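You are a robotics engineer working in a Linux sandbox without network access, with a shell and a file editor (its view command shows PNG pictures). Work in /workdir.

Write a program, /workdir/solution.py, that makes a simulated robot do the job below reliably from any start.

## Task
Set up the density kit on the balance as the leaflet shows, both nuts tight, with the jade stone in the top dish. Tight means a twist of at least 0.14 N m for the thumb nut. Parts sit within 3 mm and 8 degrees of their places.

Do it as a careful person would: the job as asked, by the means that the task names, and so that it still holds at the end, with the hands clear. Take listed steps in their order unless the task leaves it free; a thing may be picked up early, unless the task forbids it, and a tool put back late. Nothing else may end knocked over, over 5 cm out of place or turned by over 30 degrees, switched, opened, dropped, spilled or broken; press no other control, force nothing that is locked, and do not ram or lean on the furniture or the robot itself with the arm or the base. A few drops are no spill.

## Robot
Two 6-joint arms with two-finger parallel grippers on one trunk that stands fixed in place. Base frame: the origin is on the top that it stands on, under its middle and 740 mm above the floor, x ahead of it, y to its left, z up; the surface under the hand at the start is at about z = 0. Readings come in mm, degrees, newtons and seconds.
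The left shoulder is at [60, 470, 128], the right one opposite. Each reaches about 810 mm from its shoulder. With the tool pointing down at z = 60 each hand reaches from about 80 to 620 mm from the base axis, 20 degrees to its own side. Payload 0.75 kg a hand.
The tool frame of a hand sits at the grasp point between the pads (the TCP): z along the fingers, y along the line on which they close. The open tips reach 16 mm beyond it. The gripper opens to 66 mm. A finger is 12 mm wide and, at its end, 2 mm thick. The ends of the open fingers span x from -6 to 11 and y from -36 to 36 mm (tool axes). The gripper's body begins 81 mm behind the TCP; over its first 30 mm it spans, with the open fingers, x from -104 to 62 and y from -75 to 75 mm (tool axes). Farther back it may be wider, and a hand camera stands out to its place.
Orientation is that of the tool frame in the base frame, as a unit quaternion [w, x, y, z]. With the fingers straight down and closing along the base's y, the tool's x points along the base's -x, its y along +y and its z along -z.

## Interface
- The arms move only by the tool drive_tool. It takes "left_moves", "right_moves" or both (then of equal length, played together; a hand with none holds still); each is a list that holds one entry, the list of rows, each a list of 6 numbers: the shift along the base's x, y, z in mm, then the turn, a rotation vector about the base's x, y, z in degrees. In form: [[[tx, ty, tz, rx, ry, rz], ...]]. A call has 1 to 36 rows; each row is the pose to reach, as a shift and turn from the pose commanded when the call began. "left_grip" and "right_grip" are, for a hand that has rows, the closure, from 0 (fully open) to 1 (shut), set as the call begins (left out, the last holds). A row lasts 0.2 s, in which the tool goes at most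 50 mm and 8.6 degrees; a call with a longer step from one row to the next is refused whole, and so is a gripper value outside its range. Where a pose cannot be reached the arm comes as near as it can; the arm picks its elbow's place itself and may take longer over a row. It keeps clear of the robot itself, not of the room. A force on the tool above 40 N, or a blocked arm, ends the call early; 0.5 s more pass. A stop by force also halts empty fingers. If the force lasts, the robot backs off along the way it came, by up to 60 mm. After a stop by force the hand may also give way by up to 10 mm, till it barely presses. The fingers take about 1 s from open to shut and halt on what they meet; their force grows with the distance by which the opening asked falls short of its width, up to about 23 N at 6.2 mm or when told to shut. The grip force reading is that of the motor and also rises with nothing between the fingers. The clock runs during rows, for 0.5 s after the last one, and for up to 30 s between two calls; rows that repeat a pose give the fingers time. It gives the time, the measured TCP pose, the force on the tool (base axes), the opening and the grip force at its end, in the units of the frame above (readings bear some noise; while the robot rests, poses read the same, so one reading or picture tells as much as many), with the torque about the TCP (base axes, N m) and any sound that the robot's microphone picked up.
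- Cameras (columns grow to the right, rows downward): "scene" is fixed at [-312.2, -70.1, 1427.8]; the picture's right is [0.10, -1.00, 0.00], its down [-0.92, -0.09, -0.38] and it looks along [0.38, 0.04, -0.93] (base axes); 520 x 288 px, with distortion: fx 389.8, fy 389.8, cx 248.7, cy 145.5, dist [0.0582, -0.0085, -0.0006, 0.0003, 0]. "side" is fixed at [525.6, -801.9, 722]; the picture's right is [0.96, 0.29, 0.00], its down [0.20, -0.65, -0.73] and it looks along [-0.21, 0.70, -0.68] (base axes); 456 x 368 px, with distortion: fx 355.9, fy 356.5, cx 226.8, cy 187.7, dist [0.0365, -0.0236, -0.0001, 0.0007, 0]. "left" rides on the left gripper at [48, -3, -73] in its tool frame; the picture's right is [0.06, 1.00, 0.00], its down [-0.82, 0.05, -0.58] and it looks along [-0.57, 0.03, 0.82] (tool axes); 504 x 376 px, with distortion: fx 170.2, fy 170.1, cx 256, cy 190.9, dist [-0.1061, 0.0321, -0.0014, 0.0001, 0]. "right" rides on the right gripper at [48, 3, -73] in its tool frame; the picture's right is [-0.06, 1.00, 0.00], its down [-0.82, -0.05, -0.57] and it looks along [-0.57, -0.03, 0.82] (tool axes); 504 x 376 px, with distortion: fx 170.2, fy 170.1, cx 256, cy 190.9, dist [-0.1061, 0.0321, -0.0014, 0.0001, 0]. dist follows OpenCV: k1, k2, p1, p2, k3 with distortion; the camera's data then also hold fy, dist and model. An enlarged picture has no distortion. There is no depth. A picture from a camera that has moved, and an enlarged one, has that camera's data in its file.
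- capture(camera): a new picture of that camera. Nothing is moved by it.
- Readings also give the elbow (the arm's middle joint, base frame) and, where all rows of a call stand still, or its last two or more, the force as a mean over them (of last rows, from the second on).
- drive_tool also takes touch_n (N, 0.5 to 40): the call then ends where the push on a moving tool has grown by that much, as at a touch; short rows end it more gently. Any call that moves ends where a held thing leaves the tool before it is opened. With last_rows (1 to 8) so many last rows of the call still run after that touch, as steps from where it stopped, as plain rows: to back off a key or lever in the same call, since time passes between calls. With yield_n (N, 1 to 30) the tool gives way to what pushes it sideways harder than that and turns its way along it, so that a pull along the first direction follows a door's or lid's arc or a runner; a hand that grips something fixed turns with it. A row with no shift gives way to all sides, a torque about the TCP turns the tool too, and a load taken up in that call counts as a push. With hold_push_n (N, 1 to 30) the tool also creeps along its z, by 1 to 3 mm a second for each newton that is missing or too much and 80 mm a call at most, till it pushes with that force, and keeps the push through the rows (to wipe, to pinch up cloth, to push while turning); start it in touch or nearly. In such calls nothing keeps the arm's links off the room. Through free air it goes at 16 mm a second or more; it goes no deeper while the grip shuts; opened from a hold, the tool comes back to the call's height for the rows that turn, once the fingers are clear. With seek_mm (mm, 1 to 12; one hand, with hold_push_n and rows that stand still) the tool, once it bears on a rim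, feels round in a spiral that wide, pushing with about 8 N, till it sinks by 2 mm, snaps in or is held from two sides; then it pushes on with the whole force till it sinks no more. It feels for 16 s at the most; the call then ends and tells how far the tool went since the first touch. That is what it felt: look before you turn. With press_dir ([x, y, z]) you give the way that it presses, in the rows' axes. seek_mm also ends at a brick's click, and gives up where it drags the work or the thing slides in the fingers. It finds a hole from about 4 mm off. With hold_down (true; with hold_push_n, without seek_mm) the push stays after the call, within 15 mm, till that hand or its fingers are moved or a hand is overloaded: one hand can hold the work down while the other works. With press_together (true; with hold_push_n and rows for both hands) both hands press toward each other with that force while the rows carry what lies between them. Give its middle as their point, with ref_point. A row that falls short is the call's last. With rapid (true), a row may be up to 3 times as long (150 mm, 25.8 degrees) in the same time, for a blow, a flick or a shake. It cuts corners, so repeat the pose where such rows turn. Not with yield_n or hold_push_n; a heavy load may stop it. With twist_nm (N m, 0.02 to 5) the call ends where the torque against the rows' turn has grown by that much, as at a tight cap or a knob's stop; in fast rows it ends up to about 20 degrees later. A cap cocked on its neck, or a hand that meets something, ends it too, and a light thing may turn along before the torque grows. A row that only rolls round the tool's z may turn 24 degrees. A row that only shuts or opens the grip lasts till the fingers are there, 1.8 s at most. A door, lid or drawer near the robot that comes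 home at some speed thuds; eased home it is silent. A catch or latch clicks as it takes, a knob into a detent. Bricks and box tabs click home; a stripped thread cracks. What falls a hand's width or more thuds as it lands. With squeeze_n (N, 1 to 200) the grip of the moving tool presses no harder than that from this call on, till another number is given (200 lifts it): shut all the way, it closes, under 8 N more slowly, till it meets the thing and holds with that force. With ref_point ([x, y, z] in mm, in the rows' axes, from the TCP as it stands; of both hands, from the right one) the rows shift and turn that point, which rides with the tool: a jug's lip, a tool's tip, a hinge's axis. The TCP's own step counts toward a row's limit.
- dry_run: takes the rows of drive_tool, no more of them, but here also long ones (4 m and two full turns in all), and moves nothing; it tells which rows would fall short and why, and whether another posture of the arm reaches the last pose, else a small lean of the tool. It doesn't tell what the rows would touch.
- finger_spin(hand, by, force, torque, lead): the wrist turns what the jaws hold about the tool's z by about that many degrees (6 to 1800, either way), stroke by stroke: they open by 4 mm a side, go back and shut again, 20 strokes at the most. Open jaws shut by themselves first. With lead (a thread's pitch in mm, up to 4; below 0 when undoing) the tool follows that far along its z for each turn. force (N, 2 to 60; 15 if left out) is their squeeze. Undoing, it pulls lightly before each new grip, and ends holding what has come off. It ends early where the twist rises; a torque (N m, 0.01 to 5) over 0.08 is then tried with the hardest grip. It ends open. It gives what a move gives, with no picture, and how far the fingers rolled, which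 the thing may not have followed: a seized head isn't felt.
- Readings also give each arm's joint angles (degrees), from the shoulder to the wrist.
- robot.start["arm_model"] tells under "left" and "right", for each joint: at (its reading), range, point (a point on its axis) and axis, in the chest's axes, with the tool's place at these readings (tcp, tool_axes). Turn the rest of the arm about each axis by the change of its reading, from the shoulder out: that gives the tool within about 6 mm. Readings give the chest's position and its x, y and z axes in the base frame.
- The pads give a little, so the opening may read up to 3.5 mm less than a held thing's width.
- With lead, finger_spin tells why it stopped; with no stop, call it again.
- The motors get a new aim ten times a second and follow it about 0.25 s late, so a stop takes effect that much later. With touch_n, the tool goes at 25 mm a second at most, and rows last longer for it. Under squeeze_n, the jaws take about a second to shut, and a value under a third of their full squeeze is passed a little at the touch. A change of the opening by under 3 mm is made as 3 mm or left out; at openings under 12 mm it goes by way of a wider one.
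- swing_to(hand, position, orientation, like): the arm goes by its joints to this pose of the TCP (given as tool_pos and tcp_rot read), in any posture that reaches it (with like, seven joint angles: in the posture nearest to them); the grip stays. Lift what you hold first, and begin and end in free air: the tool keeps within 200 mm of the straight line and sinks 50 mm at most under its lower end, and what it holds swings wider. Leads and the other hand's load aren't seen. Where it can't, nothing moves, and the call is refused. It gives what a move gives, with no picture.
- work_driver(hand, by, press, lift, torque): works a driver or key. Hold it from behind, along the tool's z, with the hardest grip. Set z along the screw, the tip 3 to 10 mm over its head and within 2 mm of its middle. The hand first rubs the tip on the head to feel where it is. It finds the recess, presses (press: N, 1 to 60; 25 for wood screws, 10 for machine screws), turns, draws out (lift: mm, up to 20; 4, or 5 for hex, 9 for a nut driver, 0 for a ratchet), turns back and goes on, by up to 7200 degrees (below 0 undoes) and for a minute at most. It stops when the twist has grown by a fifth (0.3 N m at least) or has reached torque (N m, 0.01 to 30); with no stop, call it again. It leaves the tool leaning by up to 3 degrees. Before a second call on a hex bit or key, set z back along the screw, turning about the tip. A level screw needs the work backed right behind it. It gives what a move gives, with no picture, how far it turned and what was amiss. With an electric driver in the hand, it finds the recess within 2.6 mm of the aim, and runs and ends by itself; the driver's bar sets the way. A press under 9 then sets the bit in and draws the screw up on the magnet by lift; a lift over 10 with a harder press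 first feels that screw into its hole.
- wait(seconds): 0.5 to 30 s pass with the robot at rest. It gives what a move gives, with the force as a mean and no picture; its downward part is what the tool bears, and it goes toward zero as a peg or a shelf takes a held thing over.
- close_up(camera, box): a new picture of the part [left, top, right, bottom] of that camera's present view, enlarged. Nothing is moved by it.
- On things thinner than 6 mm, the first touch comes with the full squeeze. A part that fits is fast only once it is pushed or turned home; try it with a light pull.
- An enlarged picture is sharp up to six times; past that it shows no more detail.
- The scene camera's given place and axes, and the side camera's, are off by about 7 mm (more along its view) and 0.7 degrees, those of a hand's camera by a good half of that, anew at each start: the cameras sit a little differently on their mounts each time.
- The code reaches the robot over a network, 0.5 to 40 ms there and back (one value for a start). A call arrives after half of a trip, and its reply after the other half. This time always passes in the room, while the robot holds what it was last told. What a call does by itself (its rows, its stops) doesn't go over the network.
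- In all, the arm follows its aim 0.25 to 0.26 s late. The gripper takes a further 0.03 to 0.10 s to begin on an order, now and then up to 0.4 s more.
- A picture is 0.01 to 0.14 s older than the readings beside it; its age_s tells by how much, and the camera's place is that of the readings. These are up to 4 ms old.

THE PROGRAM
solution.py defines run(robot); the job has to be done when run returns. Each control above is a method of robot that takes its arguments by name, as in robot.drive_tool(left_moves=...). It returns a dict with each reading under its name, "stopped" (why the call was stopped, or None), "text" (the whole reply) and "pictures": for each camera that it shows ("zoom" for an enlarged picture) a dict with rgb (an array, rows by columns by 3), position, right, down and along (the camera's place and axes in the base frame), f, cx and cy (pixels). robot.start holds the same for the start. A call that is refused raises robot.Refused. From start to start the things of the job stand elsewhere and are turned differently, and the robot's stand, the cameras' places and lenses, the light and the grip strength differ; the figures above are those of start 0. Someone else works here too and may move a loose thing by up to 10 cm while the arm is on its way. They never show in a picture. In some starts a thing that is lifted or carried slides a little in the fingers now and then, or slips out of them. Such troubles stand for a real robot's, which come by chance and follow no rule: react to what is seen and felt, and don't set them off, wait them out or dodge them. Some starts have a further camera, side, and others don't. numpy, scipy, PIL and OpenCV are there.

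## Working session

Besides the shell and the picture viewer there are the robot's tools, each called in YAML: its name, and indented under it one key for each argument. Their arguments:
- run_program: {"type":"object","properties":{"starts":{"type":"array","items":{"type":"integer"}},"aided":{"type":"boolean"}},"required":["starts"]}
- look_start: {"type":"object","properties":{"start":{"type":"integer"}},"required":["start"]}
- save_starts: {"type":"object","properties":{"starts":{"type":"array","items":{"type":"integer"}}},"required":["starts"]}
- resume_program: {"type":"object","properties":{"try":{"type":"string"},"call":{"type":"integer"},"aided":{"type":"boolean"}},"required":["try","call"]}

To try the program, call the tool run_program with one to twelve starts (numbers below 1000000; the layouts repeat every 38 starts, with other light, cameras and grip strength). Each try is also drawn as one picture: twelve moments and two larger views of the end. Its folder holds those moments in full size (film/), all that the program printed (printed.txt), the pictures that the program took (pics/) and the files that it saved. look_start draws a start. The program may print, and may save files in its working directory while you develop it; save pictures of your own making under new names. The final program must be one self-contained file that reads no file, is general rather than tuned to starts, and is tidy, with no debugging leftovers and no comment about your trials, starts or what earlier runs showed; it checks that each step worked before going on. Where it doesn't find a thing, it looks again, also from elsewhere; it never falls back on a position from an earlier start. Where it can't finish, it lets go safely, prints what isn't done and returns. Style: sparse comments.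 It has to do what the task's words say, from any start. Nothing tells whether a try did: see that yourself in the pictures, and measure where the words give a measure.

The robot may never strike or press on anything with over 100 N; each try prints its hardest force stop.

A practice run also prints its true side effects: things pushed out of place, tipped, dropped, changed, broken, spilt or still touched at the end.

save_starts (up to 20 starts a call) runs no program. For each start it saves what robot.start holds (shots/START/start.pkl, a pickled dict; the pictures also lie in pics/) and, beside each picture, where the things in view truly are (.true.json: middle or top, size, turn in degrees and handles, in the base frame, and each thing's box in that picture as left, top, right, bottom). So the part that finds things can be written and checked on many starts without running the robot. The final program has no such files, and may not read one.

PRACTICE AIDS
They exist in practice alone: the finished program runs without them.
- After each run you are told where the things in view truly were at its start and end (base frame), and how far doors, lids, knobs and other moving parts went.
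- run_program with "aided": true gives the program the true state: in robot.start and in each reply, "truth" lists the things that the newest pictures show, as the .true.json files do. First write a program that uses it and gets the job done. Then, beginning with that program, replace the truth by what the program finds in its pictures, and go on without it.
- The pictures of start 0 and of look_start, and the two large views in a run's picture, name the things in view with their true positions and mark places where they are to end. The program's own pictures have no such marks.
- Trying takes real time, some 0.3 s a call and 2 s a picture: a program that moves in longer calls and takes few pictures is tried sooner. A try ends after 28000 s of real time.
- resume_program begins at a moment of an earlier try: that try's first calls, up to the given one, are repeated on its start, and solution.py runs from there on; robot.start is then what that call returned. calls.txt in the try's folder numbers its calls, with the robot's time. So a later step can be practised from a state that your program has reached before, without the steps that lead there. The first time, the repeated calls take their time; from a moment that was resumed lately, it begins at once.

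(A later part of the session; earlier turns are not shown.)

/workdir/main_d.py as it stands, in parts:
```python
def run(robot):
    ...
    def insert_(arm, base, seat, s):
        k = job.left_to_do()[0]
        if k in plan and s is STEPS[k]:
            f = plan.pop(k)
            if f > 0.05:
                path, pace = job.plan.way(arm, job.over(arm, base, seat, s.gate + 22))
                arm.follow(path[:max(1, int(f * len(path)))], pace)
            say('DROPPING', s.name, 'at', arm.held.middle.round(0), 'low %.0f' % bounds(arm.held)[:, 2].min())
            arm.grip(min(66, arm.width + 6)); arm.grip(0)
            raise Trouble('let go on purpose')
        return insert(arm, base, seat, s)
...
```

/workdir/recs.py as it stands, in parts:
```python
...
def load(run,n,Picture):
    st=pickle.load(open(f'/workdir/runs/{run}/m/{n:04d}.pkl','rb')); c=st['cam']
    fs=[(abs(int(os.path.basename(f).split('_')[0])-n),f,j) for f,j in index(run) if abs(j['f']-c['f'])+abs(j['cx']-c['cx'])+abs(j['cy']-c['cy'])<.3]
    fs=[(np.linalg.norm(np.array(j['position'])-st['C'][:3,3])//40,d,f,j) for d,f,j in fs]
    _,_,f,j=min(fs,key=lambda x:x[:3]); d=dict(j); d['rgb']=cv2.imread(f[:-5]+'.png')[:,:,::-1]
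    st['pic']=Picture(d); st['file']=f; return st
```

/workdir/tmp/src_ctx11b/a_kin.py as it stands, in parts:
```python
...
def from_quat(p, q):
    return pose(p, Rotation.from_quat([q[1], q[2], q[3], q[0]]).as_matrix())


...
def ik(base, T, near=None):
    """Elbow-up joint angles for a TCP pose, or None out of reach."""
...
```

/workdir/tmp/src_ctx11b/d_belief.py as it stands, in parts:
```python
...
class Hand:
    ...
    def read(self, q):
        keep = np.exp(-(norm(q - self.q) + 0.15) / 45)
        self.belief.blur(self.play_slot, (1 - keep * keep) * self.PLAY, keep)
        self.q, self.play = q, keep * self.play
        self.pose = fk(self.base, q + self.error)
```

run_program:
  starts: [43,50,41,42,46,47,51,53,55,57]

```text
start 43: the program ran to its end; ended at 1132 s after 862 calls; force stops 0; side effects: none; picture: runs/034_start43/film.png
truly, at the start (base frame, mm): density balance middle [284.0, -59.0, 32.0], turned 17.0 degrees; dust collar middle [119.0, -329.0, 5.0], turned 25.0 degrees; weighing frame middle [474.0, 112.0, 76.0], turned -102.0 degrees; counterweight middle [455.0, -81.0, 6.0], turned -131.0 degrees; counterweight middle [328.0, -487.0, 6.0], turned -120.0 degrees; beaker bridge middle [292.0, 124.0, 28.0], turned -104.0 degrees; small beaker middle [196.0, 252.0, 35.0], turned -156.0 degrees; thermometer post middle [485.0, -380.0, 5.0], turned 91.0 degrees; thermometer middle [382.0, -281.0, 102.0], turned -82.0 degrees; cross bar middle [368.0, 373.0, 5.0], turned -126.0 degrees; basket hanger middle [391.0, -338.0, 86.0], turned -82.0 degrees; weighing dish middle [311.0, -266.0, 9.0], turned 92.0 degrees; jade stone middle [160.0, 96.0, 7.0], turned -47.0 degrees; thumb nut middle [117.0, -215.0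, 7.0], turned 172.0 degrees; thumb nut middle [210.0, -289.0, 7.0], turned 49.0 degrees; parts holder middle [389.0, -285.0, 64.0], turned -82.0 degrees
truly, at the end (base frame, mm): density balance middle [284.0, -59.0, 32.0], turned 17.0 degrees; dust collar middle [278.0, -40.0, 47.0], turned 28.0 degrees; weighing frame middle [278.0, -40.0, 129.0], turned -163.0 degrees; counterweight middle [353.0, -16.0, 71.0], turned -160.0 degrees; counterweight middle [202.0, -63.0, 71.0], turned 151.0 degrees; beaker bridge middle [278.0, -39.0, 64.0], turned -163.0 degrees; small beaker middle [278.0, -39.0, 110.0], turned 147.0 degrees; thermometer post middle [336.0, -206.0, 16.0], turned 12.0 degrees; thermometer middle [382.0, -281.0, 102.0], turned -82.0 degrees; cross bar middle [368.0, 373.0, 5.0], turned -126.0 degrees; basket hanger middle [391.0, -338.0, 86.0], turned -82.0 degrees; weighing dish middle [310.0, -267.0, 9.0], turned 89.0 degrees; jade stone middle [160.0, 96.0, 7.0], turned -47.0 degrees; thumb nut middle [117.0, -215.0, 7.0], turned 172.0 degrees; thumb nut middle [210.0, -289.0, 7.0], turned 49.0 degrees; parts holder middle [389.0, -285.0, 64.0], turned -82.0 degrees
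Trouble: let go on purpose
Trouble: let go on purpose
Trouble: the grip on the post reads 0.0 mm
Trouble: the post is not where it was
Trouble: the post is not where it was
Trouble: let go on purpose
Trouble: the post is not to be found
Trouble: the post is not to be found
Trouble: the post is not to be found
left [6, 7, 8, 9, 10, 11, 12, 13] clock 1131.8

start 50: the program ran to its end; ended at 2029 s after 1590 calls; force stops 0; side effects: sg nut on the floor; picture: runs/034_start50/film.png
truly, at the start (base frame, mm): density balance middle [327.0, -23.0, 32.0], turned -89.0 degrees; dust collar middle [89.0, 22.0, 5.0], turned 94.0 degrees; weighing frame middle [410.0, 195.0, 76.0], turned -90.0 degrees; counterweight middle [482.0, -92.0, 6.0], turned -120.0 degrees; counterweight middle [247.0, -202.0, 6.0], turned -130.0 degrees; beaker bridge middle [48.0, 172.0, 28.0], turned 152.0 degrees; small beaker middle [333.0, 185.0, 35.0], turned -113.0 degrees; thermometer post middle [478.0, -153.0, 5.0], turned -98.0 degrees; thermometer middle [424.0, -292.0, 102.0], turned -66.0 degrees; cross bar middle [202.0, 273.0, 5.0], turned 162.0 degrees; basket hanger middle [448.0, -344.0, 86.0], turned -66.0 degrees; weighing dish middle [224.0, -360.0, 9.0], turned -85.0 degrees; jade stone middle [481.0, 206.0, 7.0], turned -47.0 degrees; thumb nut middle [191.0, -126.0, 7.0], turned 41.0 degrees; thumb nut middle [325.0, -367.0, 7.0], turned -124.0 degrees; leaflet middle [621.0, -52.0, 133.0], turned -90.0 degrees
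truly, at the end (base frame, mm): 
Trouble: let go on purpose
Trouble: let go on purpose
Trouble: let go on purpose
Trouble: the nut is not to be found
Trouble: the nut is not to be found
Trouble: the nut is not to be found
Trouble: the nut is not to be found
Trouble: the nut is not to be found
Trouble: the nut is not to be found
Trouble: the nut is not to be found
left [10, 11, 12, 13] clock 2029.4

start 41: the program ran to its end; ended at 1775 s after 1259 calls; force stops 0; side effects: none; picture: runs/034_start41/film.png
truly, at the start (base frame, mm): density balance middle [344.0, -85.0, 32.0], turned -2.0 degrees; dust collar middle [236.0, -316.0, 5.0], turned 26.0 degrees; weighing frame middle [334.0, 157.0, 76.0], turned -88.0 degrees; counterweight middle [229.0, 70.0, 6.0], turned 33.0 degrees; counterweight middle [504.0, -313.0, 6.0], turned 107.0 degrees; beaker bridge middle [180.0, 247.0, 28.0], turned 87.0 degrees; small beaker middle [403.0, 188.0, 35.0], turned -162.0 degrees; thermometer post middle [138.0, 30.0, 5.0], turned 35.0 degrees; thermometer middle [406.0, -309.0, 102.0], turned -86.0 degrees; cross bar middle [261.0, 396.0, 5.0], turned -171.0 degrees; basket hanger middle [411.0, -365.0, 86.0], turned -86.0 degrees; weighing dish middle [337.0, -424.0, 9.0], turned -60.0 degrees; jade stone middle [249.0, 121.0, 7.0], turned 162.0 degrees; thumb nut middle [212.0, -187.0, 7.0], turned -179.0 degrees; thumb nut middle [111.0, -194.0, 7.0], turned -126.0 degrees; leaflet middle [619.0, -50.0, 133.0], turned -90.0 degrees
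truly, at the end (base frame, mm): density balance middle [344.0, -85.0, 32.0], turned -2.0 degrees; dust collar middle [345.0, -65.0, 47.0], turned 53.0 degrees; weighing frame middle [345.0, -65.0, 129.0], turned 176.0 degrees; counterweight middle [266.0, -60.0, 71.0], turned 179.0 degrees; counterweight middle [424.0, -71.0, 71.0], turned 118.0 degrees; beaker bridge middle [345.0, -64.0, 64.0], turned 178.0 degrees; small beaker middle [345.0, -65.0, 110.0], turned -132.0 degrees; thermometer post middle [344.0, -94.0, 114.0], turned -2.0 degrees; thermometer middle [345.0, -82.0, 127.0], turned -46.0 degrees; cross bar middle [344.0, -65.0, 187.0], turned -4.0 degrees; basket hanger middle [344.0, -65.0, 149.0], turned -34.0 degrees; weighing dish middle [343.0, -65.0, 210.0], turned -93.0 degrees; jade stone middle [343.0, -62.0, 220.0], turned 141.0 degrees; thumb nut middle [395.0, -68.0, 198.0], turned -149.0 degrees; thumb nut middle [295.0, -61.0, 198.0], turned -22.0 degrees; parts holder middle [413.0, -313.0, 64.0], turned -86.0 degrees
Trouble: let go on purpose
Trouble: let go on purpose
Trouble: let go on purpose
Trouble: let go on purpose
left [] clock 1774.7

start 42: the program crashed; ended at 0 s after 0 calls; force stops 0; side effects: none; picture: runs/034_start42/film.png
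truly, at the start (base frame, mm): density balance middle [349.0, -59.0, 32.0], turned 6.0 degrees; dust collar middle [206.0, -449.0, 5.0], turned 169.0 degrees; weighing frame middle [411.0, 228.0, 76.0], turned -85.0 degrees; counterweight middle [56.0, -66.0, 6.0], turned 150.0 degrees; counterweight middle [112.0, -226.0, 6.0], turned 69.0 degrees; beaker bridge middle [161.0, 89.0, 28.0], turned 15.0 degrees; small beaker middle [150.0, 278.0, 35.0], turned -79.0 degrees; thermometer post middle [258.0, -315.0, 5.0], turned -150.0 degrees; thermometer middle [414.0, -290.0, 102.0], turned -90.0 degrees; cross bar middle [313.0, 212.0, 5.0], turned 123.0 degrees; basket hanger middle [414.0, -347.0, 86.0], turned -90.0 degrees; weighing dish middle [543.0, -359.0, 9.0], turned 66.0 degrees; jade stone middle [525.0, 237.0, 7.0], turned 132.0 degrees; thumb nut middle [359.0, -289.0, 7.0], turned -26.0 degrees; thumb nut middle [185.0, -354.0, 7.0], turned 57.0 degrees; leaflet middle [600.0, -86.0, 133.0], turned -91.0 degrees
truly, at the end (base frame, mm): density balance middle [349.0, -59.0, 32.0], turned 6.0 degrees; dust collar middle [206.0, -449.0, 5.0], turned 169.0 degrees; weighing frame middle [411.0, 228.0, 76.0], turned -85.0 degrees; counterweight middle [56.0, -66.0, 6.0], turned 150.0 degrees; counterweight middle [112.0, -226.0, 6.0], turned 69.0 degrees; beaker bridge middle [161.0, 89.0, 28.0], turned 15.0 degrees; small beaker middle [150.0, 278.0, 35.0], turned -79.0 degrees; thermometer post middle [258.0, -315.0, 5.0], turned -150.0 degrees; thermometer middle [414.0, -290.0, 102.0], turned -90.0 degrees; cross bar middle [313.0, 212.0, 5.0], turned 123.0 degrees; basket hanger middle [414.0, -347.0, 86.0], turned -90.0 degrees; weighing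 dish middle [543.0, -359.0, 9.0], turned 66.0 degrees; jade stone middle [525.0, 237.0, 7.0], turned 132.0 degrees; thumb nut middle [359.0, -289.0, 7.0], turned -26.0 degrees; thumb nut middle [185.0, -354.0, 7.0], turned 57.0 degrees; leaflet middle [600.0, -86.0, 133.0], turned -91.0 degrees
Traceback (most recent call last):
  File "solution.py", line 2710, in run
    job, st = begin(robot)
              ~~~~~^^^^^^^
  File "solution.py", line 2693, in begin
    job = Job(REC); st = None
  File "solution.py", line 1841, in __init__
    self.arms = [Arm(robot, self.belief, side) for side in ('left', 'right')]
                 ~~~^^^^^^^^^^^^^^^^^^^^^^^^^^
  File "solution.py", line 1094, in __init__
    self.hand = Hand(belief, self.base, ik(self.base, self.aim))
                ~~~~^^^^^^^^^^^^^^^^^^^^^^^^^^^^^^^^^^^^^^^^^^^^
  File "solution.py", line 992, in __init__
    J = jacobian(base, q)[:3]
        ~~~~~~~~^^^^^^^^^
  File "solution.py", line 128, in jacobian
    F = chain(base, q)
  File "solution.py", line 115, in chain
    for step in (rz(q[0]), ry(q[1]), pose(UPPER) @ ry(q[2]), shift(z=FORE) @ rz(q[3]), ry(q[4]), rz(q[5]),
                    ~^^^
TypeError: 'NoneType' object is not subscriptable

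start 46: the program ran to its end; ended at 2242 s after 1832 calls; force stops 0; side effects: none; picture: runs/034_start46/film.png
truly, at the start (base frame, mm): density balance middle [372.0, -85.0, 32.0], turned -170.0 degrees; dust collar middle [567.0, -354.0, 5.0], turned 168.0 degrees; weighing frame middle [373.0, 149.0, 76.0], turned -108.0 degrees; counterweight middle [276.0, -306.0, 6.0], turned 34.0 degrees; counterweight middle [196.0, -112.0, 6.0], turned 115.0 degrees; beaker bridge middle [131.0, 65.0, 28.0], turned -83.0 degrees; small beaker middle [268.0, 255.0, 35.0], turned 170.0 degrees; thermometer post middle [184.0, -368.0, 5.0], turned -165.0 degrees; thermometer middle [391.0, -326.0, 102.0], turned -90.0 degrees; cross bar middle [182.0, 336.0, 5.0], turned 107.0 degrees; basket hanger middle [391.0, -383.0, 86.0], turned -90.0 degrees; weighing dish middle [324.0, -397.0, 9.0], turned -171.0 degrees; jade stone middle [479.0, 84.0, 7.0], turned -41.0 degrees; thumb nut middle [181.0, -28.0, 7.0], turned -112.0 degrees; thumb nut middle [467.0, -446.0, 7.0], turned 117.0 degrees; parts holder middle [397.0, -331.0, 64.0], turned -90.0 degrees
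truly, at the end (base frame, mm): density balance middle [372.0, -85.0, 32.0], turned -170.0 degrees; dust collar middle [376.0, -104.0, 47.0], turned -152.0 degrees; weighing frame middle [376.0, -105.0, 129.0], turned -172.0 degrees; counterweight middle [453.0, -93.0, 71.0], turned -129.0 degrees; counterweight middle [298.0, -116.0, 71.0], turned 154.0 degrees; beaker bridge middle [375.0, -105.0, 64.0], turned -170.0 degrees; small beaker middle [375.0, -105.0, 110.0], turned 91.0 degrees; thermometer post middle [370.0, -76.0, 114.0], turned -170.0 degrees; thermometer middle [372.0, -86.0, 127.0], turned -4.0 degrees; cross bar middle [375.0, -105.0, 187.0], turned 8.0 degrees; basket hanger middle [376.0, -105.0, 149.0], turned -67.0 degrees; weighing dish middle [376.0, -105.0, 210.0], turned -27.0 degrees; jade stone middle [530.0, 60.0, 7.0], turned -46.0 degrees; thumb nut middle [326.0, -112.0, 198.0], turned -23.0 degrees; thumb nut middle [425.0, -98.0, 198.0], turned 132.0 degrees; parts holder middle [397.0, -331.0, 64.0], turned -90.0 degrees
Trouble: let go on purpose
Trouble: let go on purpose
Trouble: the left hand does not see the post
Trouble: the post had to be put down
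Trouble: let go on purpose
Trouble: let go on purpose
Trouble: let go on purpose
Trouble: let go on purpose
Trouble: the grip on the jade reads 0.0 mm
Trouble: the jade is not where it was
Trouble: the jade is not to be found
Trouble: the jade is not to be found
Trouble: the jade is not to be found
Trouble: the jade is not to be found
left [13] clock 2241.6

start 47: the program ran to its end; ended at 2416 s after 1721 calls; force stops 0; side effects: sg cup on the floor; picture: runs/034_start47/film.png
truly, at the start (base frame, mm): density balance middle [359.0, 54.0, 32.0], turned -88.0 degrees; dust collar middle [239.0, -104.0, 5.0], turned 82.0 degrees; weighing frame middle [425.0, 323.0, 76.0], turned -74.0 degrees; counterweight middle [257.0, -249.0, 6.0], turned -28.0 degrees; counterweight middle [297.0, -99.0, 6.0], turned 174.0 degrees; beaker bridge middle [298.0, 227.0, 28.0], turned -76.0 degrees; small beaker middle [107.0, 98.0, 35.0], turned 86.0 degrees; thermometer post middle [193.0, -38.0, 17.0], turned 112.0 degrees; thermometer middle [457.0, -173.0, 102.0], turned -98.0 degrees; cross bar middle [199.0, 369.0, 5.0], turned 57.0 degrees; basket hanger middle [449.0, -229.0, 86.0], turned -98.0 degrees; weighing dish middle [165.0, -305.0, 9.0], turned 73.0 degrees; jade stone middle [299.0, 331.0, 7.0], turned 45.0 degrees; thumb nut middle [173.0, 71.0, 7.0], turned 52.0 degrees; thumb nut middle [330.0, -282.0, 7.0], turned 65.0 degrees; parts holder middle [463.0, -179.0, 64.0], turned -98.0 degrees
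truly, at the end (base frame, mm): density balance middle [359.0, 54.0, 32.0], turned -88.0 degrees; dust collar middle [379.0, 54.0, 47.0], turned 98.0 degrees; weighing frame middle [379.0, 54.0, 129.0], turned -90.0 degrees; counterweight middle [379.0, 133.0, 71.0], turned -106.0 degrees; counterweight middle [379.0, -24.0, 71.0], turned -162.0 degrees; beaker bridge middle [379.0, 54.0, 64.0], turned -88.0 degrees; small beaker middle [379.0, 56.0, 110.0], turned -138.0 degrees; thermometer post middle [350.0, 53.0, 114.0], turned -88.0 degrees; thermometer middle [362.0, 54.0, 127.0], turned -88.0 degrees; cross bar middle [380.0, 54.0, 187.0], turned 90.0 degrees; basket hanger middle [379.0, 54.0, 149.0], turned -70.0 degrees; weighing dish middle [-550.0, -389.0, -731.0], turned 125.0 degrees; jade stone middle [299.0, 331.0, 7.0], turned 45.0 degrees; thumb nut middle [379.0, 104.0, 198.0], turned -169.0 degrees; thumb nut middle [379.0, 4.0, 198.0], turned 103.0 degrees; parts holder middle [461.0, -177.0, 64.0], turned -99.0 degrees
Trouble: let go on purpose
Trouble: the weight is not where it was
Trouble: let go on purpose
Trouble: let go on purpose
Trouble: let go on purpose
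Trouble: let go on purpose
Trouble: let go on purpose
Trouble: the dish is not to be found
Trouble: the dish is not to be found
Trouble: the dish is not to be found
Trouble: the dish is not to be found
Trouble: the dish is not to be found
Trouble: the dish is not to be found
left [12, 13] clock 2416.0

start 51: the program ran to its end; ended at 2048 s after 1633 calls; force stops 0; side effects: none; picture: runs/034_start51/film.png
truly, at the start (base frame, mm): density balance middle [332.0, -58.0, 32.0], turned -93.0 degrees; dust collar middle [150.0, 0.0, 5.0], turned -67.0 degrees; weighing frame middle [394.0, 245.0, 76.0], turned -97.0 degrees; counterweight middle [124.0, -334.0, 6.0], turned -121.0 degrees; counterweight middle [502.0, -383.0, 6.0], turned -140.0 degrees; beaker bridge middle [142.0, -111.0, 28.0], turned -19.0 degrees; small beaker middle [48.0, 209.0, 35.0], turned 26.0 degrees; thermometer post middle [218.0, -276.0, 5.0], turned -177.0 degrees; thermometer middle [372.0, -348.0, 102.0], turned -85.0 degrees; cross bar middle [296.0, 206.0, 5.0], turned 100.0 degrees; basket hanger middle [377.0, -404.0, 86.0], turned -85.0 degrees; weighing dish middle [306.0, -206.0, 9.0], turned 143.0 degrees; jade stone middle [116.0, 209.0, 7.0], turned 136.0 degrees; thumb nut middle [205.0, -432.0, 7.0], turned 46.0 degrees; thumb nut middle [370.0, -214.0, 7.0], turned 109.0 degrees; parts holder middle [379.0, -352.0, 64.0], turned -85.0 degrees
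truly, at the end (base frame, mm): density balance middle [332.0, -58.0, 32.0], turned -93.0 degrees; dust collar middle [352.0, -58.0, 47.0], turned -117.0 degrees; weighing frame middle [352.0, -59.0, 129.0], turned -95.0 degrees; counterweight middle [345.0, -138.0, 71.0], turned -136.0 degrees; counterweight middle [359.0, 20.0, 71.0], turned -42.0 degrees; beaker bridge middle [352.0, -59.0, 64.0], turned -94.0 degrees; small beaker middle [353.0, -58.0, 110.0], turned -152.0 degrees; thermometer post middle [323.0, -57.0, 114.0], turned -94.0 degrees; thermometer middle [334.0, -57.0, 127.0], turned -46.0 degrees; cross bar middle [351.0, -60.0, 187.0], turned 85.0 degrees; basket hanger middle [351.0, -59.0, 149.0], turned -20.0 degrees; weighing dish middle [351.0, -59.0, 210.0], turned -178.0 degrees; jade stone middle [351.0, -61.0, 220.0], turned 100.0 degrees; thumb nut middle [347.0, -109.0, 198.0], turned -164.0 degrees; thumb nut middle [356.0, -9.0, 198.0], turned -179.0 degrees; parts holder middle [379.0, -352.0, 64.0], turned -85.0 degrees
Trouble: the collar is not where it was
Trouble: the frame is not seen in the hand
Trouble: let go on purpose
Trouble: let go on purpose
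Trouble: the beaker had to be stood up
Trouble: let go on purpose
Trouble: let go on purpose
Trouble: let go on purpose
Trouble: let go on purpose
left [] clock 2047.8

start 53: the program ran to its end; ended at 1526 s after 1117 calls; force stops 0; side effects: none; picture: runs/034_start53/film.png
truly, at the start (base frame, mm): density balance middle [403.0, -45.0, 32.0], turned -93.0 degrees; dust collar middle [220.0, -208.0, 5.0], turned -145.0 degrees; weighing frame middle [446.0, 187.0, 76.0], turned -101.0 degrees; counterweight middle [89.0, -187.0, 6.0], turned -111.0 degrees; counterweight middle [303.0, -201.0, 6.0], turned 3.0 degrees; beaker bridge middle [207.0, 61.0, 28.0], turned -7.0 degrees; small beaker middle [356.0, 377.0, 35.0], turned -152.0 degrees; thermometer post middle [270.0, -289.0, 5.0], turned 103.0 degrees; thermometer middle [410.0, -303.0, 102.0], turned -96.0 degrees; cross bar middle [335.0, 225.0, 5.0], turned 174.0 degrees; basket hanger middle [404.0, -359.0, 86.0], turned -96.0 degrees; weighing dish middle [190.0, -340.0, 9.0], turned -15.0 degrees; jade stone middle [130.0, 217.0, 7.0], turned -177.0 degrees; thumb nut middle [285.0, -432.0, 7.0], turned 34.0 degrees; thumb nut middle [490.0, -279.0, 7.0], turned -40.0 degrees; leaflet middle [619.0, -50.0, 133.0], turned -90.0 degrees
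truly, at the end (base frame, mm): density balance middle [403.0, -45.0, 32.0], turned -93.0 degrees; dust collar middle [424.0, -46.0, 47.0], turned -165.0 degrees; weighing frame middle [423.0, -46.0, 129.0], turned -93.0 degrees; counterweight middle [427.0, 33.0, 71.0], turned -99.0 degrees; counterweight middle [420.0, -125.0, 71.0], turned 132.0 degrees; beaker bridge middle [424.0, -45.0, 64.0], turned -93.0 degrees; small beaker middle [424.0, -44.0, 110.0], turned 85.0 degrees; thermometer post middle [373.0, -5.0, 47.0], turned 120.0 degrees; thermometer middle [410.0, -303.0, 102.0], turned -96.0 degrees; cross bar middle [335.0, 225.0, 5.0], turned 174.0 degrees; basket hanger middle [404.0, -359.0, 86.0], turned -96.0 degrees; weighing dish middle [190.0, -340.0, 9.0], turned -15.0 degrees; jade stone middle [130.0, 217.0, 7.0], turned -177.0 degrees; thumb nut middle [285.0, -432.0, 7.0], turned 34.0 degrees; thumb nut middle [490.0, -279.0, 7.0], turned -40.0 degrees; parts holder middle [415.0, -308.0, 64.0], turned -96.0 degrees
Trouble: let go on purpose
Trouble: let go on purpose
Trouble: let go on purpose
Trouble: the post is not to be found
Trouble: the post is not to be found
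Trouble: the post is not to be found
Trouble: the post is not to be found
Trouble: the post is not to be found
Trouble: the post is not to be found
left [6, 7, 8, 9, 10, 11, 12, 13] clock 1526.0

start 55: the program ran to its end; ended at 1800 s after 1313 calls; force stops 0; side effects: none; picture: runs/034_start55/film.png
truly, at the start (base frame, mm): density balance middle [258.0, 22.0, 32.0], turned -94.0 degrees; dust collar middle [291.0, -191.0, 5.0], turned 147.0 degrees; weighing frame middle [438.0, 204.0, 76.0], turned -61.0 degrees; counterweight middle [216.0, -228.0, 6.0], turned -115.0 degrees; counterweight middle [416.0, -53.0, 6.0], turned -148.0 degrees; beaker bridge middle [193.0, 198.0, 28.0], turned 76.0 degrees; small beaker middle [177.0, 340.0, 35.0], turned 86.0 degrees; thermometer post middle [453.0, 53.0, 5.0], turned -9.0 degrees; thermometer middle [400.0, -196.0, 102.0], turned -91.0 degrees; cross bar middle [338.0, 247.0, 5.0], turned -90.0 degrees; basket hanger middle [399.0, -253.0, 86.0], turned -91.0 degrees; weighing dish middle [105.0, -67.0, 9.0], turned -69.0 degrees; jade stone middle [299.0, 468.0, 7.0], turned 161.0 degrees; thumb nut middle [331.0, -361.0, 7.0], turned -154.0 degrees; thumb nut middle [28.0, -116.0, 7.0], turned -22.0 degrees; parts holder middle [405.0, -201.0, 64.0], turned -91.0 degrees
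truly, at the end (base frame, mm): density balance middle [258.0, 22.0, 32.0], turned -94.0 degrees; dust collar middle [278.0, 20.0, 47.0], turned 172.0 degrees; weighing frame middle [278.0, 20.0, 129.0], turned -97.0 degrees; counterweight middle [269.0, -58.0, 71.0], turned 13.0 degrees; counterweight middle [287.0, 99.0, 71.0], turned -155.0 degrees; beaker bridge middle [279.0, 20.0, 64.0], turned 86.0 degrees; small beaker middle [279.0, 19.0, 110.0], turned -129.0 degrees; thermometer post middle [249.0, 22.0, 114.0], turned -94.0 degrees; thermometer middle [260.0, 22.0, 127.0], turned -109.0 degrees; cross bar middle [278.0, 20.0, 187.0], turned -97.0 degrees; basket hanger middle [399.0, -254.0, 86.0], turned -91.0 degrees; weighing dish middle [105.0, -67.0, 9.0], turned -69.0 degrees; jade stone middle [299.0, 468.0, 7.0], turned 161.0 degrees; thumb nut middle [346.0, -358.0, 7.0], turned -148.0 degrees; thumb nut middle [284.0, 70.0, 198.0], turned 163.0 degrees; parts holder middle [405.0, -202.0, 64.0], turned -91.0 degrees
Trouble: let go on purpose
Trouble: let go on purpose
Trouble: the left arm was stopped: stopped in row 8 (left hand): the held thing left the tool; the commanded pose is now the measured one
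Trouble: let go on purpose
Trouble: the nut is not to be found
Trouble: the nut is not to be found
Trouble: the nut is not to be found
Trouble: the nut is not to be found
Trouble: the nut is not to be found
Trouble: the nut is not to be found
left [10, 11, 12, 13] clock 1799.8

start 57: the program ran to its end; ended at 1224 s after 898 calls; force stops 0; side effects: none; picture: runs/034_start57/film.png
truly, at the start (base frame, mm): density balance middle [324.0, -86.0, 32.0], turned -94.0 degrees; dust collar middle [272.0, -280.0, 5.0], turned 5.0 degrees; weighing frame middle [399.0, 185.0, 76.0], turned -90.0 degrees; counterweight middle [468.0, -124.0, 6.0], turned 130.0 degrees; counterweight middle [484.0, -188.0, 6.0], turned -172.0 degrees; beaker bridge middle [221.0, 104.0, 28.0], turned -152.0 degrees; small beaker middle [463.0, 258.0, 35.0], turned 91.0 degrees; thermometer post middle [490.0, 104.0, 5.0], turned -32.0 degrees; thermometer middle [401.0, -307.0, 102.0], turned -88.0 degrees; cross bar middle [169.0, 316.0, 5.0], turned -117.0 degrees; basket hanger middle [404.0, -364.0, 86.0], turned -88.0 degrees; weighing dish middle [228.0, -483.0, 9.0], turned -14.0 degrees; jade stone middle [286.0, 259.0, 7.0], turned -144.0 degrees; thumb nut middle [185.0, -317.0, 7.0], turned 20.0 degrees; thumb nut middle [305.0, -423.0, 7.0], turned 50.0 degrees; leaflet middle [622.0, -40.0, 133.0], turned -90.0 degrees
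truly, at the end (base frame, mm): density balance middle [324.0, -86.0, 32.0], turned -94.0 degrees; dust collar middle [344.0, -88.0, 47.0], turned 16.0 degrees; weighing frame middle [344.0, -88.0, 129.0], turned -95.0 degrees; counterweight middle [337.0, -166.0, 71.0], turned 38.0 degrees; counterweight middle [351.0, -9.0, 71.0], turned -157.0 degrees; beaker bridge middle [344.0, -88.0, 64.0], turned 86.0 degrees; small beaker middle [344.0, -88.0, 110.0], turned 16.0 degrees; thermometer post middle [315.0, -86.0, 114.0], turned -94.0 degrees; thermometer middle [327.0, -87.0, 127.0], turned -94.0 degrees; cross bar middle [344.0, -87.0, 187.0], turned 85.0 degrees; basket hanger middle [404.0, -364.0, 86.0], turned -88.0 degrees; weighing dish middle [228.0, -483.0, 9.0], turned -14.0 degrees; jade stone middle [286.0, 259.0, 7.0], turned -144.0 degrees; thumb nut middle [348.0, -38.0, 199.0], turned -79.0 degrees; thumb nut middle [86.0, 122.0, 7.0], turned -52.0 degrees; parts holder middle [408.0, -311.0, 64.0], turned -88.0 degrees
Trouble: let go on purpose
Trouble: let go on purpose
Trouble: let go on purpose
Trouble: let go on purpose
Trouble: the right arm was stopped: stopped in row 7 (right hand): the held thing left the tool; the commanded pose is now the measured one
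Trouble: no grip brings the nut to its place
Trouble: the left hand does not get at the nut
Trouble: no grip brings the nut to its place
Trouble: no grip brings the nut to its place
Trouble: the nut is not seen on its stud
left [9, 10, 11, 12, 13] clock 1223.7
```

```bash
cd /workdir; sed -n 95,154p src/a_kin.py; python3 - <<'EOF'
exec(open('/workdir/off.py').read())
s=pickle.load(open('/workdir/runs/034_start42/start.pkl','rb'))
for side,sg in(('left',1),('right',-1)):
    print(s[side+'_tool_pos'],s[side+'_tcp_rot'],s[side+'_joint angles'],ik(np.array([60,470*sg,128.]),from_quat(s[side+'_tool_pos'],s[side+'_tcp_rot'])))
print(s['chest position'],s['chest axes']); print(s['arm_model']['left'])
EOF
```

```text
def from_quat(p, q):
    return pose(p, Rotation.from_quat([q[1], q[2], q[3], q[0]]).as_matrix())


def to_quat(T):
    x, y, z, w = Rotation.from_matrix(T[:3, :3]).as_quat()
    return [float(w), float(x), float(y), float(z)]


# ---------------------------------------------------------------- the arms' geometry
UPPER, FORE, HAND = (59.55, 0, 300.0), 300.0, 199.7
Q_LOW = np.array([-175, -104, 2, -175, -105, -175.0])
Q_HIGH = np.array([175, 70, 178, 175, 126, 175.0])


def chain(base, q):
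    """Frames of the six joints and of the TCP."""
    out, T = [], pose(base)
    for step in (rz(q[0]), ry(q[1]), pose(UPPER) @ ry(q[2]), shift(z=FORE) @ rz(q[3]), ry(q[4]), rz(q[5]),
                 shift(z=HAND)):
        T = T @ step
        out.append(T)
    return out


def fk(base, q):
    return chain(base, q)[-1]


def jacobian(base, q):
    """TCP shift (mm) and turn (degrees) for one degree of each joint."""
    F = chain(base, q)
    axes = np.array([F[j][:3, k] for j, k in enumerate((2, 1, 1, 2, 1, 2))])
    arms = F[6][:3, 3] - np.array([f[:3, 3] for f in F[:6]])
    return np.vstack([np.radians(np.cross(axes, arms)).T, axes.T])


def ik(base, T, near=None):
    """Elbow-up joint angles for a TCP pose, or None out of reach."""
    w = T[:3, 3] - HAND * T[:3, 2] - base
    up, r, d = np.hypot(UPPER[0], UPPER[2]), np.hypot(w[0], w[1]), norm(w)
    if not 60 < d < up + FORE - 0.2:
        return None
    inner = np.degrees(np.arccos((up * up + d * d - FORE * FORE) / (2 * up * d)))
    bend = 180 - np.degrees(np.arccos((up * up + FORE * FORE - d * d) / (2 * up * FORE)))
    crook = np.degrees(np.arctan2(UPPER[0], UPPER[2]))
    q1 = np.degrees(np.arctan2(w[1], w[0]))
    q2 = np.degrees(np.arctan2(r, w[2])) - inner - crook
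    q3 = bend + crook
    M = (rz(q1) @ ry(q2 + q3))[:3, :3].T @ T[:3, :3]
    q5 = np.degrees(np.arccos(np.clip(M[2, 2], -1, 1)))
    q4 = np.degrees(np.arctan2(M[1, 2], M[0, 2]))
    q6 = np.degrees(np.arctan2(M[2, 1], -M[2, 0]))
    q = np.array([q1, q2, q3, q4, q5, q6])
    if near is not None:
        if near[4] < 0:
            q[3:] = q4 + 180, -q5, q6 + 180
        q[[3, 5]] = near[[3, 5]] + wrap(q[[3, 5]] - near[[3, 5]])
    return q
[339.4, 245.3, 253.9] [-0.004, 0.0, 1.0, 0.003] [38.8, 0.4, 0.0, 84.6, 0.0, 95.6, 38.8] [-38.8    0.41  84.62  -0.02  95.55 -38.8 ]
[289.9, 2.1, 225.2] [-0.004, -0.002, 1.0, -0.007] [64.0, 48.4, 0.0, 13.3, 0.0, 119.2, 63.9] None
[-0.1, -0.1, 128.2] [[1.0, 0.0004, 0.0], [-0.0004, 1.0, 0.0], [0.0, 0.0, 1.0]]
{'at': [38.84, 0.45, 0.0, 84.58, 0.01, 95.61, 38.78], 'range': [[-175.0, 175.0], [-104.0, 70.0], [0.0, 0.0], [2.0, 178.0], [-175.0, 175.0], [-105.0, 126.0], [-175.0, 175.0]], 'point': [[60.0, 470.0, -48.0], [60.0, 470.0, 0.0], [60.0, 470.0, 0.0], [108.2, 431.2, 299.6], [263.4, 306.2, 316.9], [341.0, 243.8, 325.6], [340.1, 244.5, 220.8]], 'axis': [[0.0, 0.0, -1.0], [0.6271, 0.7789, 0.0], [0.0, 0.0, 0.0], [0.6271, 0.7789, 0.0], [-0.776, 0.6247, -0.0867], [0.6271, 0.7789, -0.0002], [0.0087, -0.0068, 0.9999]], 'slides': [False, False, False, False, False, False, False], 'tcp': [339.4, 245.1, 125.8], 'tool_axes': [[-1.0, 0.0002, 0.0079], [0.0003, 1.0, 0.0068], [-0.0079, 0.0068, -0.9999]]}
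```

```bash
cd /workdir && for s in 43 50 41 46 47 51 53 55 57; do echo == $s; grep "DROP\|FOUND\|TROUBLE\|hand_over\|stow\|STOPPED" runs/034_start$s/log.txt | awk '/DROPPING|STOPPED/{p=1} p' | grep -v "on purpose" | sed 's/Trouble(//; s/<mount<advance//' | cut -c1-5,11-115 | head -40; done
```

```text
== 43
 119  DROPPING frame at [475. 114. 199.] low 122
 131    FOUND frame left 0.60 [472. 111.  76.] yaw 79 lean 0
 134    FOUND frame left 0.59 [472. 114.  75.] yaw 79 lean 0
 174  DROPPING weight at [ 410. -405.  198.] low 192
 213    FOUND weight right 0.65 [ 410. -395.    5.] yaw 0 lean 0
 216    FOUND weight right 0.65 [ 411. -395.    7.] yaw -0 lean 0
 337  TROUBLE 'the grip on the post reads 0.0 mm') close_on<pick<fetch
 351  TROUBLE 'the post is not where it was') still_there<pick<fetch
 363    FOUND post left 0.49 [602. 240.   5.] yaw 16 lean 89
 372  TROUBLE 'the post is not where it was') still_there<pick<fetch
 421    FOUND post right 0.74 [ 493. -391.   17.] yaw -88 lean 90
 484  hand_over [334.98 116.61 327.88]
 501  DROPPING post at [ 235. -139.  376.] low 335
 511    FOUND post right 0.53 [ 320. -214.    5.] yaw 101 lean 89
 623  TROUBLE 'the post is not to be found') mount<advance
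 691    FOUND post left 0.52 [522. 100.   5.] yaw 90 lean 89
 722    FOUND post right 0.50 [ 144. -395.    5.] yaw 47 lean 69
 746  TROUBLE 'the post is not to be found') mount<advance
 861  TROUBLE 'the post is not to be found') mount<advance
== 50
 348  DROPPING post at [241.  58. 220.] low 178
 360    FOUND post left 0.66 [164.  18.   6.] yaw 160 lean 88
 363    FOUND post left 0.57 [164.  15.   2.] yaw 160 lean 89
 430  hand_over [255.31 -62.04 327.85]
 523  DROPPING bar at [216. 270.  49.] low 44
 534    FOUND bar left 0.66 [217. 270.   6.] yaw 160 lean 0
 537    FOUND bar left 0.66 [217. 270.   5.] yaw 161 lean 0
 593  DROPPING nut at [ 192. -123.  203.] low 196
 804    FOUND nut scene 0.52 [ 0. 58. 11.] yaw -91 lean 90
 886  TROUBLE 'the nut is not to be found') mount<advance
 953    FOUND nut right 0.49 [186. 463.  11.] yaw -3 lean 90
1003  TROUBLE 'the nut is not to be found') mount<advance
1115  TROUBLE 'the nut is not to be found') mount<advance
1228  TROUBLE 'the nut is not to be found') mount<advance
1283    FOUND nut right 0.51 [ 1. 59. 11.] yaw -116 lean 90
1304    FOUND nut right 0.52 [429.  38.  11.] yaw 1 lean 90
1351  TROUBLE 'the nut is not to be found') mount<advance
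1470  TROUBLE 'the nut is not to be found') mount<advance
1589  TROUBLE 'the nut is not to be found') mount<advance
== 41
 122  DROPPING weight at [ 499. -315.   49.] low 43
 184    FOUND weight right 0.78 [ 498. -320.    6.] yaw 0 lean 0
 187    FOUND weight right 0.69 [ 498. -319.    6.] yaw 0 lean 0
 236  DROPPING bridge at [287.  41. 227.] low 180
 248    FOUND bridge left 0.62 [246. 188.  26.] yaw 91 lean 180
 251    FOUND bridge left 0.58 [246. 187.  27.] yaw -82 lean 179
 263  hand_over [318.78 117.09 362.62]
 488  hand_over [215.68 117.56 325.69]
 504  DROPPING post at [232.  91. 355.] low 324
 512    FOUND post right 0.59 [122. 290.  18.] yaw 56 lean 90
 515    FOUND post right 0.59 [129. 302.   4.] yaw -35 lean 89
 546  hand_over [380.74  97.31 213.27]
 783  DROPPING bar at [ 91. 118.  48.] low 43
 794    FOUND bar right 0.85 [ 91. 120.   4.] yaw 120 lean 0
 797    FOUND bar right 0.80 [ 91. 119.   4.] yaw 120 lean 0
== 46
 114  DROPPING weight at [ 283. -308.   50.] low 44
 179    FOUND weight right 0.75 [ 282. -309.    6.] yaw -0 lean 0
 182    FOUND weight right 0.72 [ 283. -308.    6.] yaw 0 lean 0
 258  DROPPING bridge at [133.  60.  73.] low 45
 271    FOUND bridge left 0.67 [134.  58.  27.] yaw 83 lean 0
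 274    FOUND bridge left 0.67 [135.  57.  28.] yaw 83 lean 0
 513  hand_over [242.09 -95.7  312.64]
 525  TROUBLE 'the left hand does not see the post') hand_over<fetch
 526  stow post
 535  TROUBLE 'the post had to be put down') in_hand
 544    FOUND post right 0.79 [  78. -151.    4.] yaw 90 lean 89
 547    FOUND post right 0.62 [  78. -151.    3.] yaw 90 lean 89
 581  hand_over [260.9   63.82 333.82]
 599  DROPPING post at [275.  -3. 279.] low 240
 609    FOUND post left 0.68 [310.  50.   4.] yaw -73 lean 89
 612    FOUND post left 0.72 [311.  48.   2.] yaw -73 lean 89
 624  hand_over [411.03 120.23 231.61]
 873  DROPPING nut at [ 463. -347.  228.] low 219
1011    FOUND nut right 0.57 [ 529. -355.    6.] yaw 0 lean 0
1014    FOUND nut right 0.68 [ 528. -354.    7.] yaw -0 lean 0
1226  DROPPING dish at [ 318. -350.   88.] low 73
1239    FOUND dish right 0.80 [ 291. -472.    8.] yaw -0 lean 0
1242    FOUND dish right 0.64 [ 292. -472.    9.] yaw -0 lean 0
1289  DROPPING jade at [487.  77.  88.] low 81
1300    FOUND jade left 0.72 [500.  73.  10.] yaw -166 lean 90
1303    FOUND jade left 0.67 [506.  71.   8.] yaw -0 lean 0
1313  TROUBLE 'the grip on the jade reads 0.0 mm') close_on<pick<fetch
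1355  TROUBLE 'the jade is not where it was') still_there<pick<fetch
1474  TROUBLE 'the jade is not to be found') mount<advance
1593  TROUBLE 'the jade is not to be found') mount<advance
1712  TROUBLE 'the jade is not to be found') mount<advance
1831  TROUBLE 'the jade is not to be found') mount<advance
== 47
  59  DROPPING collar at [ 237. -106.   50.] low 45
  72    FOUND collar left 0.75 [ 237. -106.    4.] yaw -0 lean 0
  75    FOUND collar left 0.67 [ 238. -106.    5.] yaw -0 lean 0
 139  TROUBLE 'the weight is not where it was') still_there<pick<fetch
 185    FOUND weight left 0.70 [ 348. -119.    6.] yaw -0 lean 0
 200  DROPPING weight at [ 344. -103.  122.] low 111
 211    FOUND weight right 0.74 [ 308. -137.    6.] yaw 0 lean 0
 214    FOUND weight right 0.64 [ 309. -136.    6.] yaw -0 lean 0
 256  DROPPING bridge at [284. 222. 105.] low 69
 267    FOUND bridge left 0.67 [284. 228.  26.] yaw 130 lean 0
 270    FOUND bridge left 0.64 [285. 227.  27.] yaw 130 lean 0
 461  hand_over [ 334.98 -116.61  327.88]
 707  DROPPING nut at [ 321. -286.   51.] low 44
 720    FOUND nut right 0.59 [ 318. -286.    6.] yaw 0 lean 0
 723    FOUND nut right 0.51 [ 320. -288.    6.] yaw -0 lean 0
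 918  DROPPING hanger at [ 442. -235.  199.] low 139
 986  DROPPING dish at [ 188. -152.  274.] low 259
1059    FOUND dish left 0.50 [516. -93.  17.] yaw -2 lean 90
1113  TROUBLE 'the dish is not to be found') mount<advance
1234  TROUBLE 'the dish is not to be found') mount<advance
1356  TROUBLE 'the dish is not to be found') mount<advance
1477  TROUBLE 'the dish is not to be found') mount<advance
1599  TROUBLE 'the dish is not to be found') mount<advance
1720  TROUBLE 'the dish is not to be found') mount<advance
== 51
 322  DROPPING weight at [170.  -8. 190.] low 184
 436    FOUND weight left 0.77 [175.   4.   6.] yaw -0 lean 0
 439    FOUND weight left 0.67 [174.   5.   7.] yaw 0 lean 1
 732  DROPPING beaker at [150.  56. 170.] low 134
 742    FOUND beaker right 0.55 [294.  88.  26.] yaw 11 lean 90
 745    FOUND beaker right 0.54 [297.  88.  25.] yaw 12 lean 90
 782  stow beaker
 791  TROUBLE 'the beaker had to be stood up') fetch
 800    FOUND beaker left 0.60 [384. 315.  35.] yaw 28 lean 180
 803    FOUND beaker left 0.63 [384. 313.  34.] yaw 0 lean 0
 909  hand_over [265.42  66.48 340.34]
 928  DROPPING post at [267.  32. 294.] low 258
 938    FOUND post left 0.72 [178. -21.   4.] yaw 154 lean 89
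 941    FOUND post left 0.62 [177. -21.   2.] yaw 153 lean 89
1002  hand_over [255.32 -62.08 327.83]
1055  DROPPING thermometer at [ 371. -351.  182.] low 139
1172  DROPPING nut at [ 202. -434.   51.] low 44
1341    FOUND nut right 0.79 [ 200. -437.    6.] yaw -0 lean 0
1344    FOUND nut right 0.65 [ 200. -437.    5.] yaw 0 lean 0
1570  DROPPING jade at [114. 213. 102.] low 94
1580    FOUND jade right 0.78 [116. 217.   6.] yaw -0 lean 0
1583    FOUND jade right 0.61 [116. 213.   8.] yaw 0 lean 0
== 53
  53  DROPPING collar at [ 223. -209.   50.] low 45
  66    FOUND collar right 0.80 [ 219. -207.    3.] yaw -0 lean 0
  69    FOUND collar right 0.74 [ 219. -209.    4.] yaw -0 lean 0
 191  DROPPING weight at [ 305. -205.   51.] low 45
 204    FOUND weight right 0.73 [ 290. -204.    6.] yaw 0 lean 0
 207    FOUND weight right 0.60 [ 290. -205.    5.] yaw 0 lean 0
 411  hand_over [265.4   66.42 340.37]
 432  DROPPING post at [310.   5. 266.] low 227
 540  TROUBLE 'the post is not to be found') mount<advance
 546    FOUND post right 0.51 [363. 201.  18.] yaw 84 lean 90
 593    FOUND post right 0.54 [ 374. -340.    7.] yaw 3 lean 69
 648    FOUND post left 0.53 [ 556. -273.    6.] yaw -119 lean 69
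 662    FOUND post left 0.51 [526.  88.  16.] yaw -0 lean 91
 665  TROUBLE 'the post is not to be found') mount<advance
 721    FOUND post right 0.54 [ 615. -261.   18.] yaw 94 lean 90
 782  TROUBLE 'the post is not to be found') mount<advance
 879    FOUND post right 0.56 [ 631. -259.   17.] yaw 90 lean 90
 897  TROUBLE 'the post is not to be found') mount<advance
 913    FOUND post left 0.47 [506. 123.  18.] yaw -2 lean 90
1008  TROUBLE 'the post is not to be found') mount<advance
1116  TROUBLE 'the post is not to be found') mount<advance
== 55
  81  DROPPING frame at [442. 200. 130.] low 54
  91    FOUND frame left 0.66 [441. 207.  75.] yaw 119 lean 0
  94    FOUND frame left 0.76 [441. 206.  75.] yaw 118 lean 0
 295  hand_over [395.68 117.55 225.68]
 312  DROPPING post at [408.  94. 297.] low 265
 322    FOUND post right 0.53 [448. -22.   7.] yaw -70 lean 88
 325    FOUND post right 0.57 [449. -21.   3.] yaw -71 lean 89
 337  hand_over [ 313.15 -119.56  331.19]
 418  STOPPED stopped in row 8 (left hand): the held thing left the tool; the commanded pose is now the measur
 418  TROUBLE 'the left arm was stopped: stopped in row 8 (left hand): the held thing left the tool; the comma
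 427    FOUND bar left 0.83 [343. 249.   4.] yaw 94 lean 0
 430    FOUND bar left 0.82 [342. 249.   5.] yaw 94 lean 0
 623  DROPPING nut at [ 350. -358.  144.] low 137
 636    FOUND nut right 0.58 [ 350. -358.    6.] yaw 0 lean 0
 665    FOUND nut scene 0.49 [ 351. -359.    7.] yaw 0 lean 0
 747  TROUBLE 'the nut is not to be found') mount<advance
 787    FOUND nut right 0.50 [-11.  58.  11.] yaw -110 lean 90
 872  TROUBLE 'the nut is not to be found') mount<advance
 982  TROUBLE 'the nut is not to be found') mount<advance
1092  TROUBLE 'the nut is not to be found') mount<advance
1202  TROUBLE 'the nut is not to be found') mount<advance
1312  TROUBLE 'the nut is not to be found') mount<advance
== 57
  84  DROPPING frame at [403. 187. 160.] low 82
  96    FOUND frame left 0.68 [401. 188.  75.] yaw 90 lean 0
  99    FOUND frame left 0.73 [401. 189.  75.] yaw 90 lean 0
 301  STOPPED stopped in row 6 (right hand): the held thing left the tool; the commanded pose is now the measu
 301  DROPPING bridge at [203. 137. 121.] low 86
 314    FOUND bridge right 0.71 [297. 129.  26.] yaw -18 lean 180
 317    FOUND bridge right 0.71 [296. 129.  27.] yaw 105 lean 180
 329  hand_over [318.72 117.03 362.75]
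 443  DROPPING beaker at [ 150. -123.   80.] low 45
 454    FOUND beaker right 0.56 [ 150. -122.   34.] yaw 0 lean 0
 457    FOUND beaker right 0.69 [ 151. -121.   35.] yaw -0 lean 0
 517  hand_over [395.74 117.48 225.56]
 657  DROPPING nut at [ 200. -308.  181.] low 174
 674  STOPPED stopped in row 7 (right hand): the held thing left the tool; the commanded pose is now the measu
 674  TROUBLE 'the right arm was stopped: stopped in row 7 (right hand): the held thing left the tool; the com
 682    FOUND nut right 0.68 [ 160. -260.    6.] yaw -0 lean 0
 682    FOUND nut right 0.58 [ 369. -291.    7.] yaw 116 lean 180
 685    FOUND nut right 0.70 [ 161. -258.    1.] yaw 79 lean 180
 686  TROUBLE 'no grip brings the nut to its place') fetch
 774  TROUBLE 'the left hand does not get at the nut') pick<fetch
 777  TROUBLE 'no grip brings the nut to its place') fetch
 794    FOUND nut right 0.52 [ 160. -260.    7.] yaw 20 lean 180
 797    FOUND nut right 0.55 [ 161. -258.    1.] yaw 14 lean 180
 798  TROUBLE 'no grip brings the nut to its place') fetch
 827    FOUND nut scene 0.58 [ 92. 120.   6.] yaw -0 lean 0
 827    FOUND nut scene 0.50 [ 160. -259.    6.] yaw -0 lean 0
 856    FOUND nut left 0.51 [ 97. 125.  10.] yaw -141 lean 90
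 859    FOUND nut left 0.49 [ 91. 118.   2.] yaw 139 lean 180
 895  TROUBLE 'the nut is not seen on its stud') screw
```

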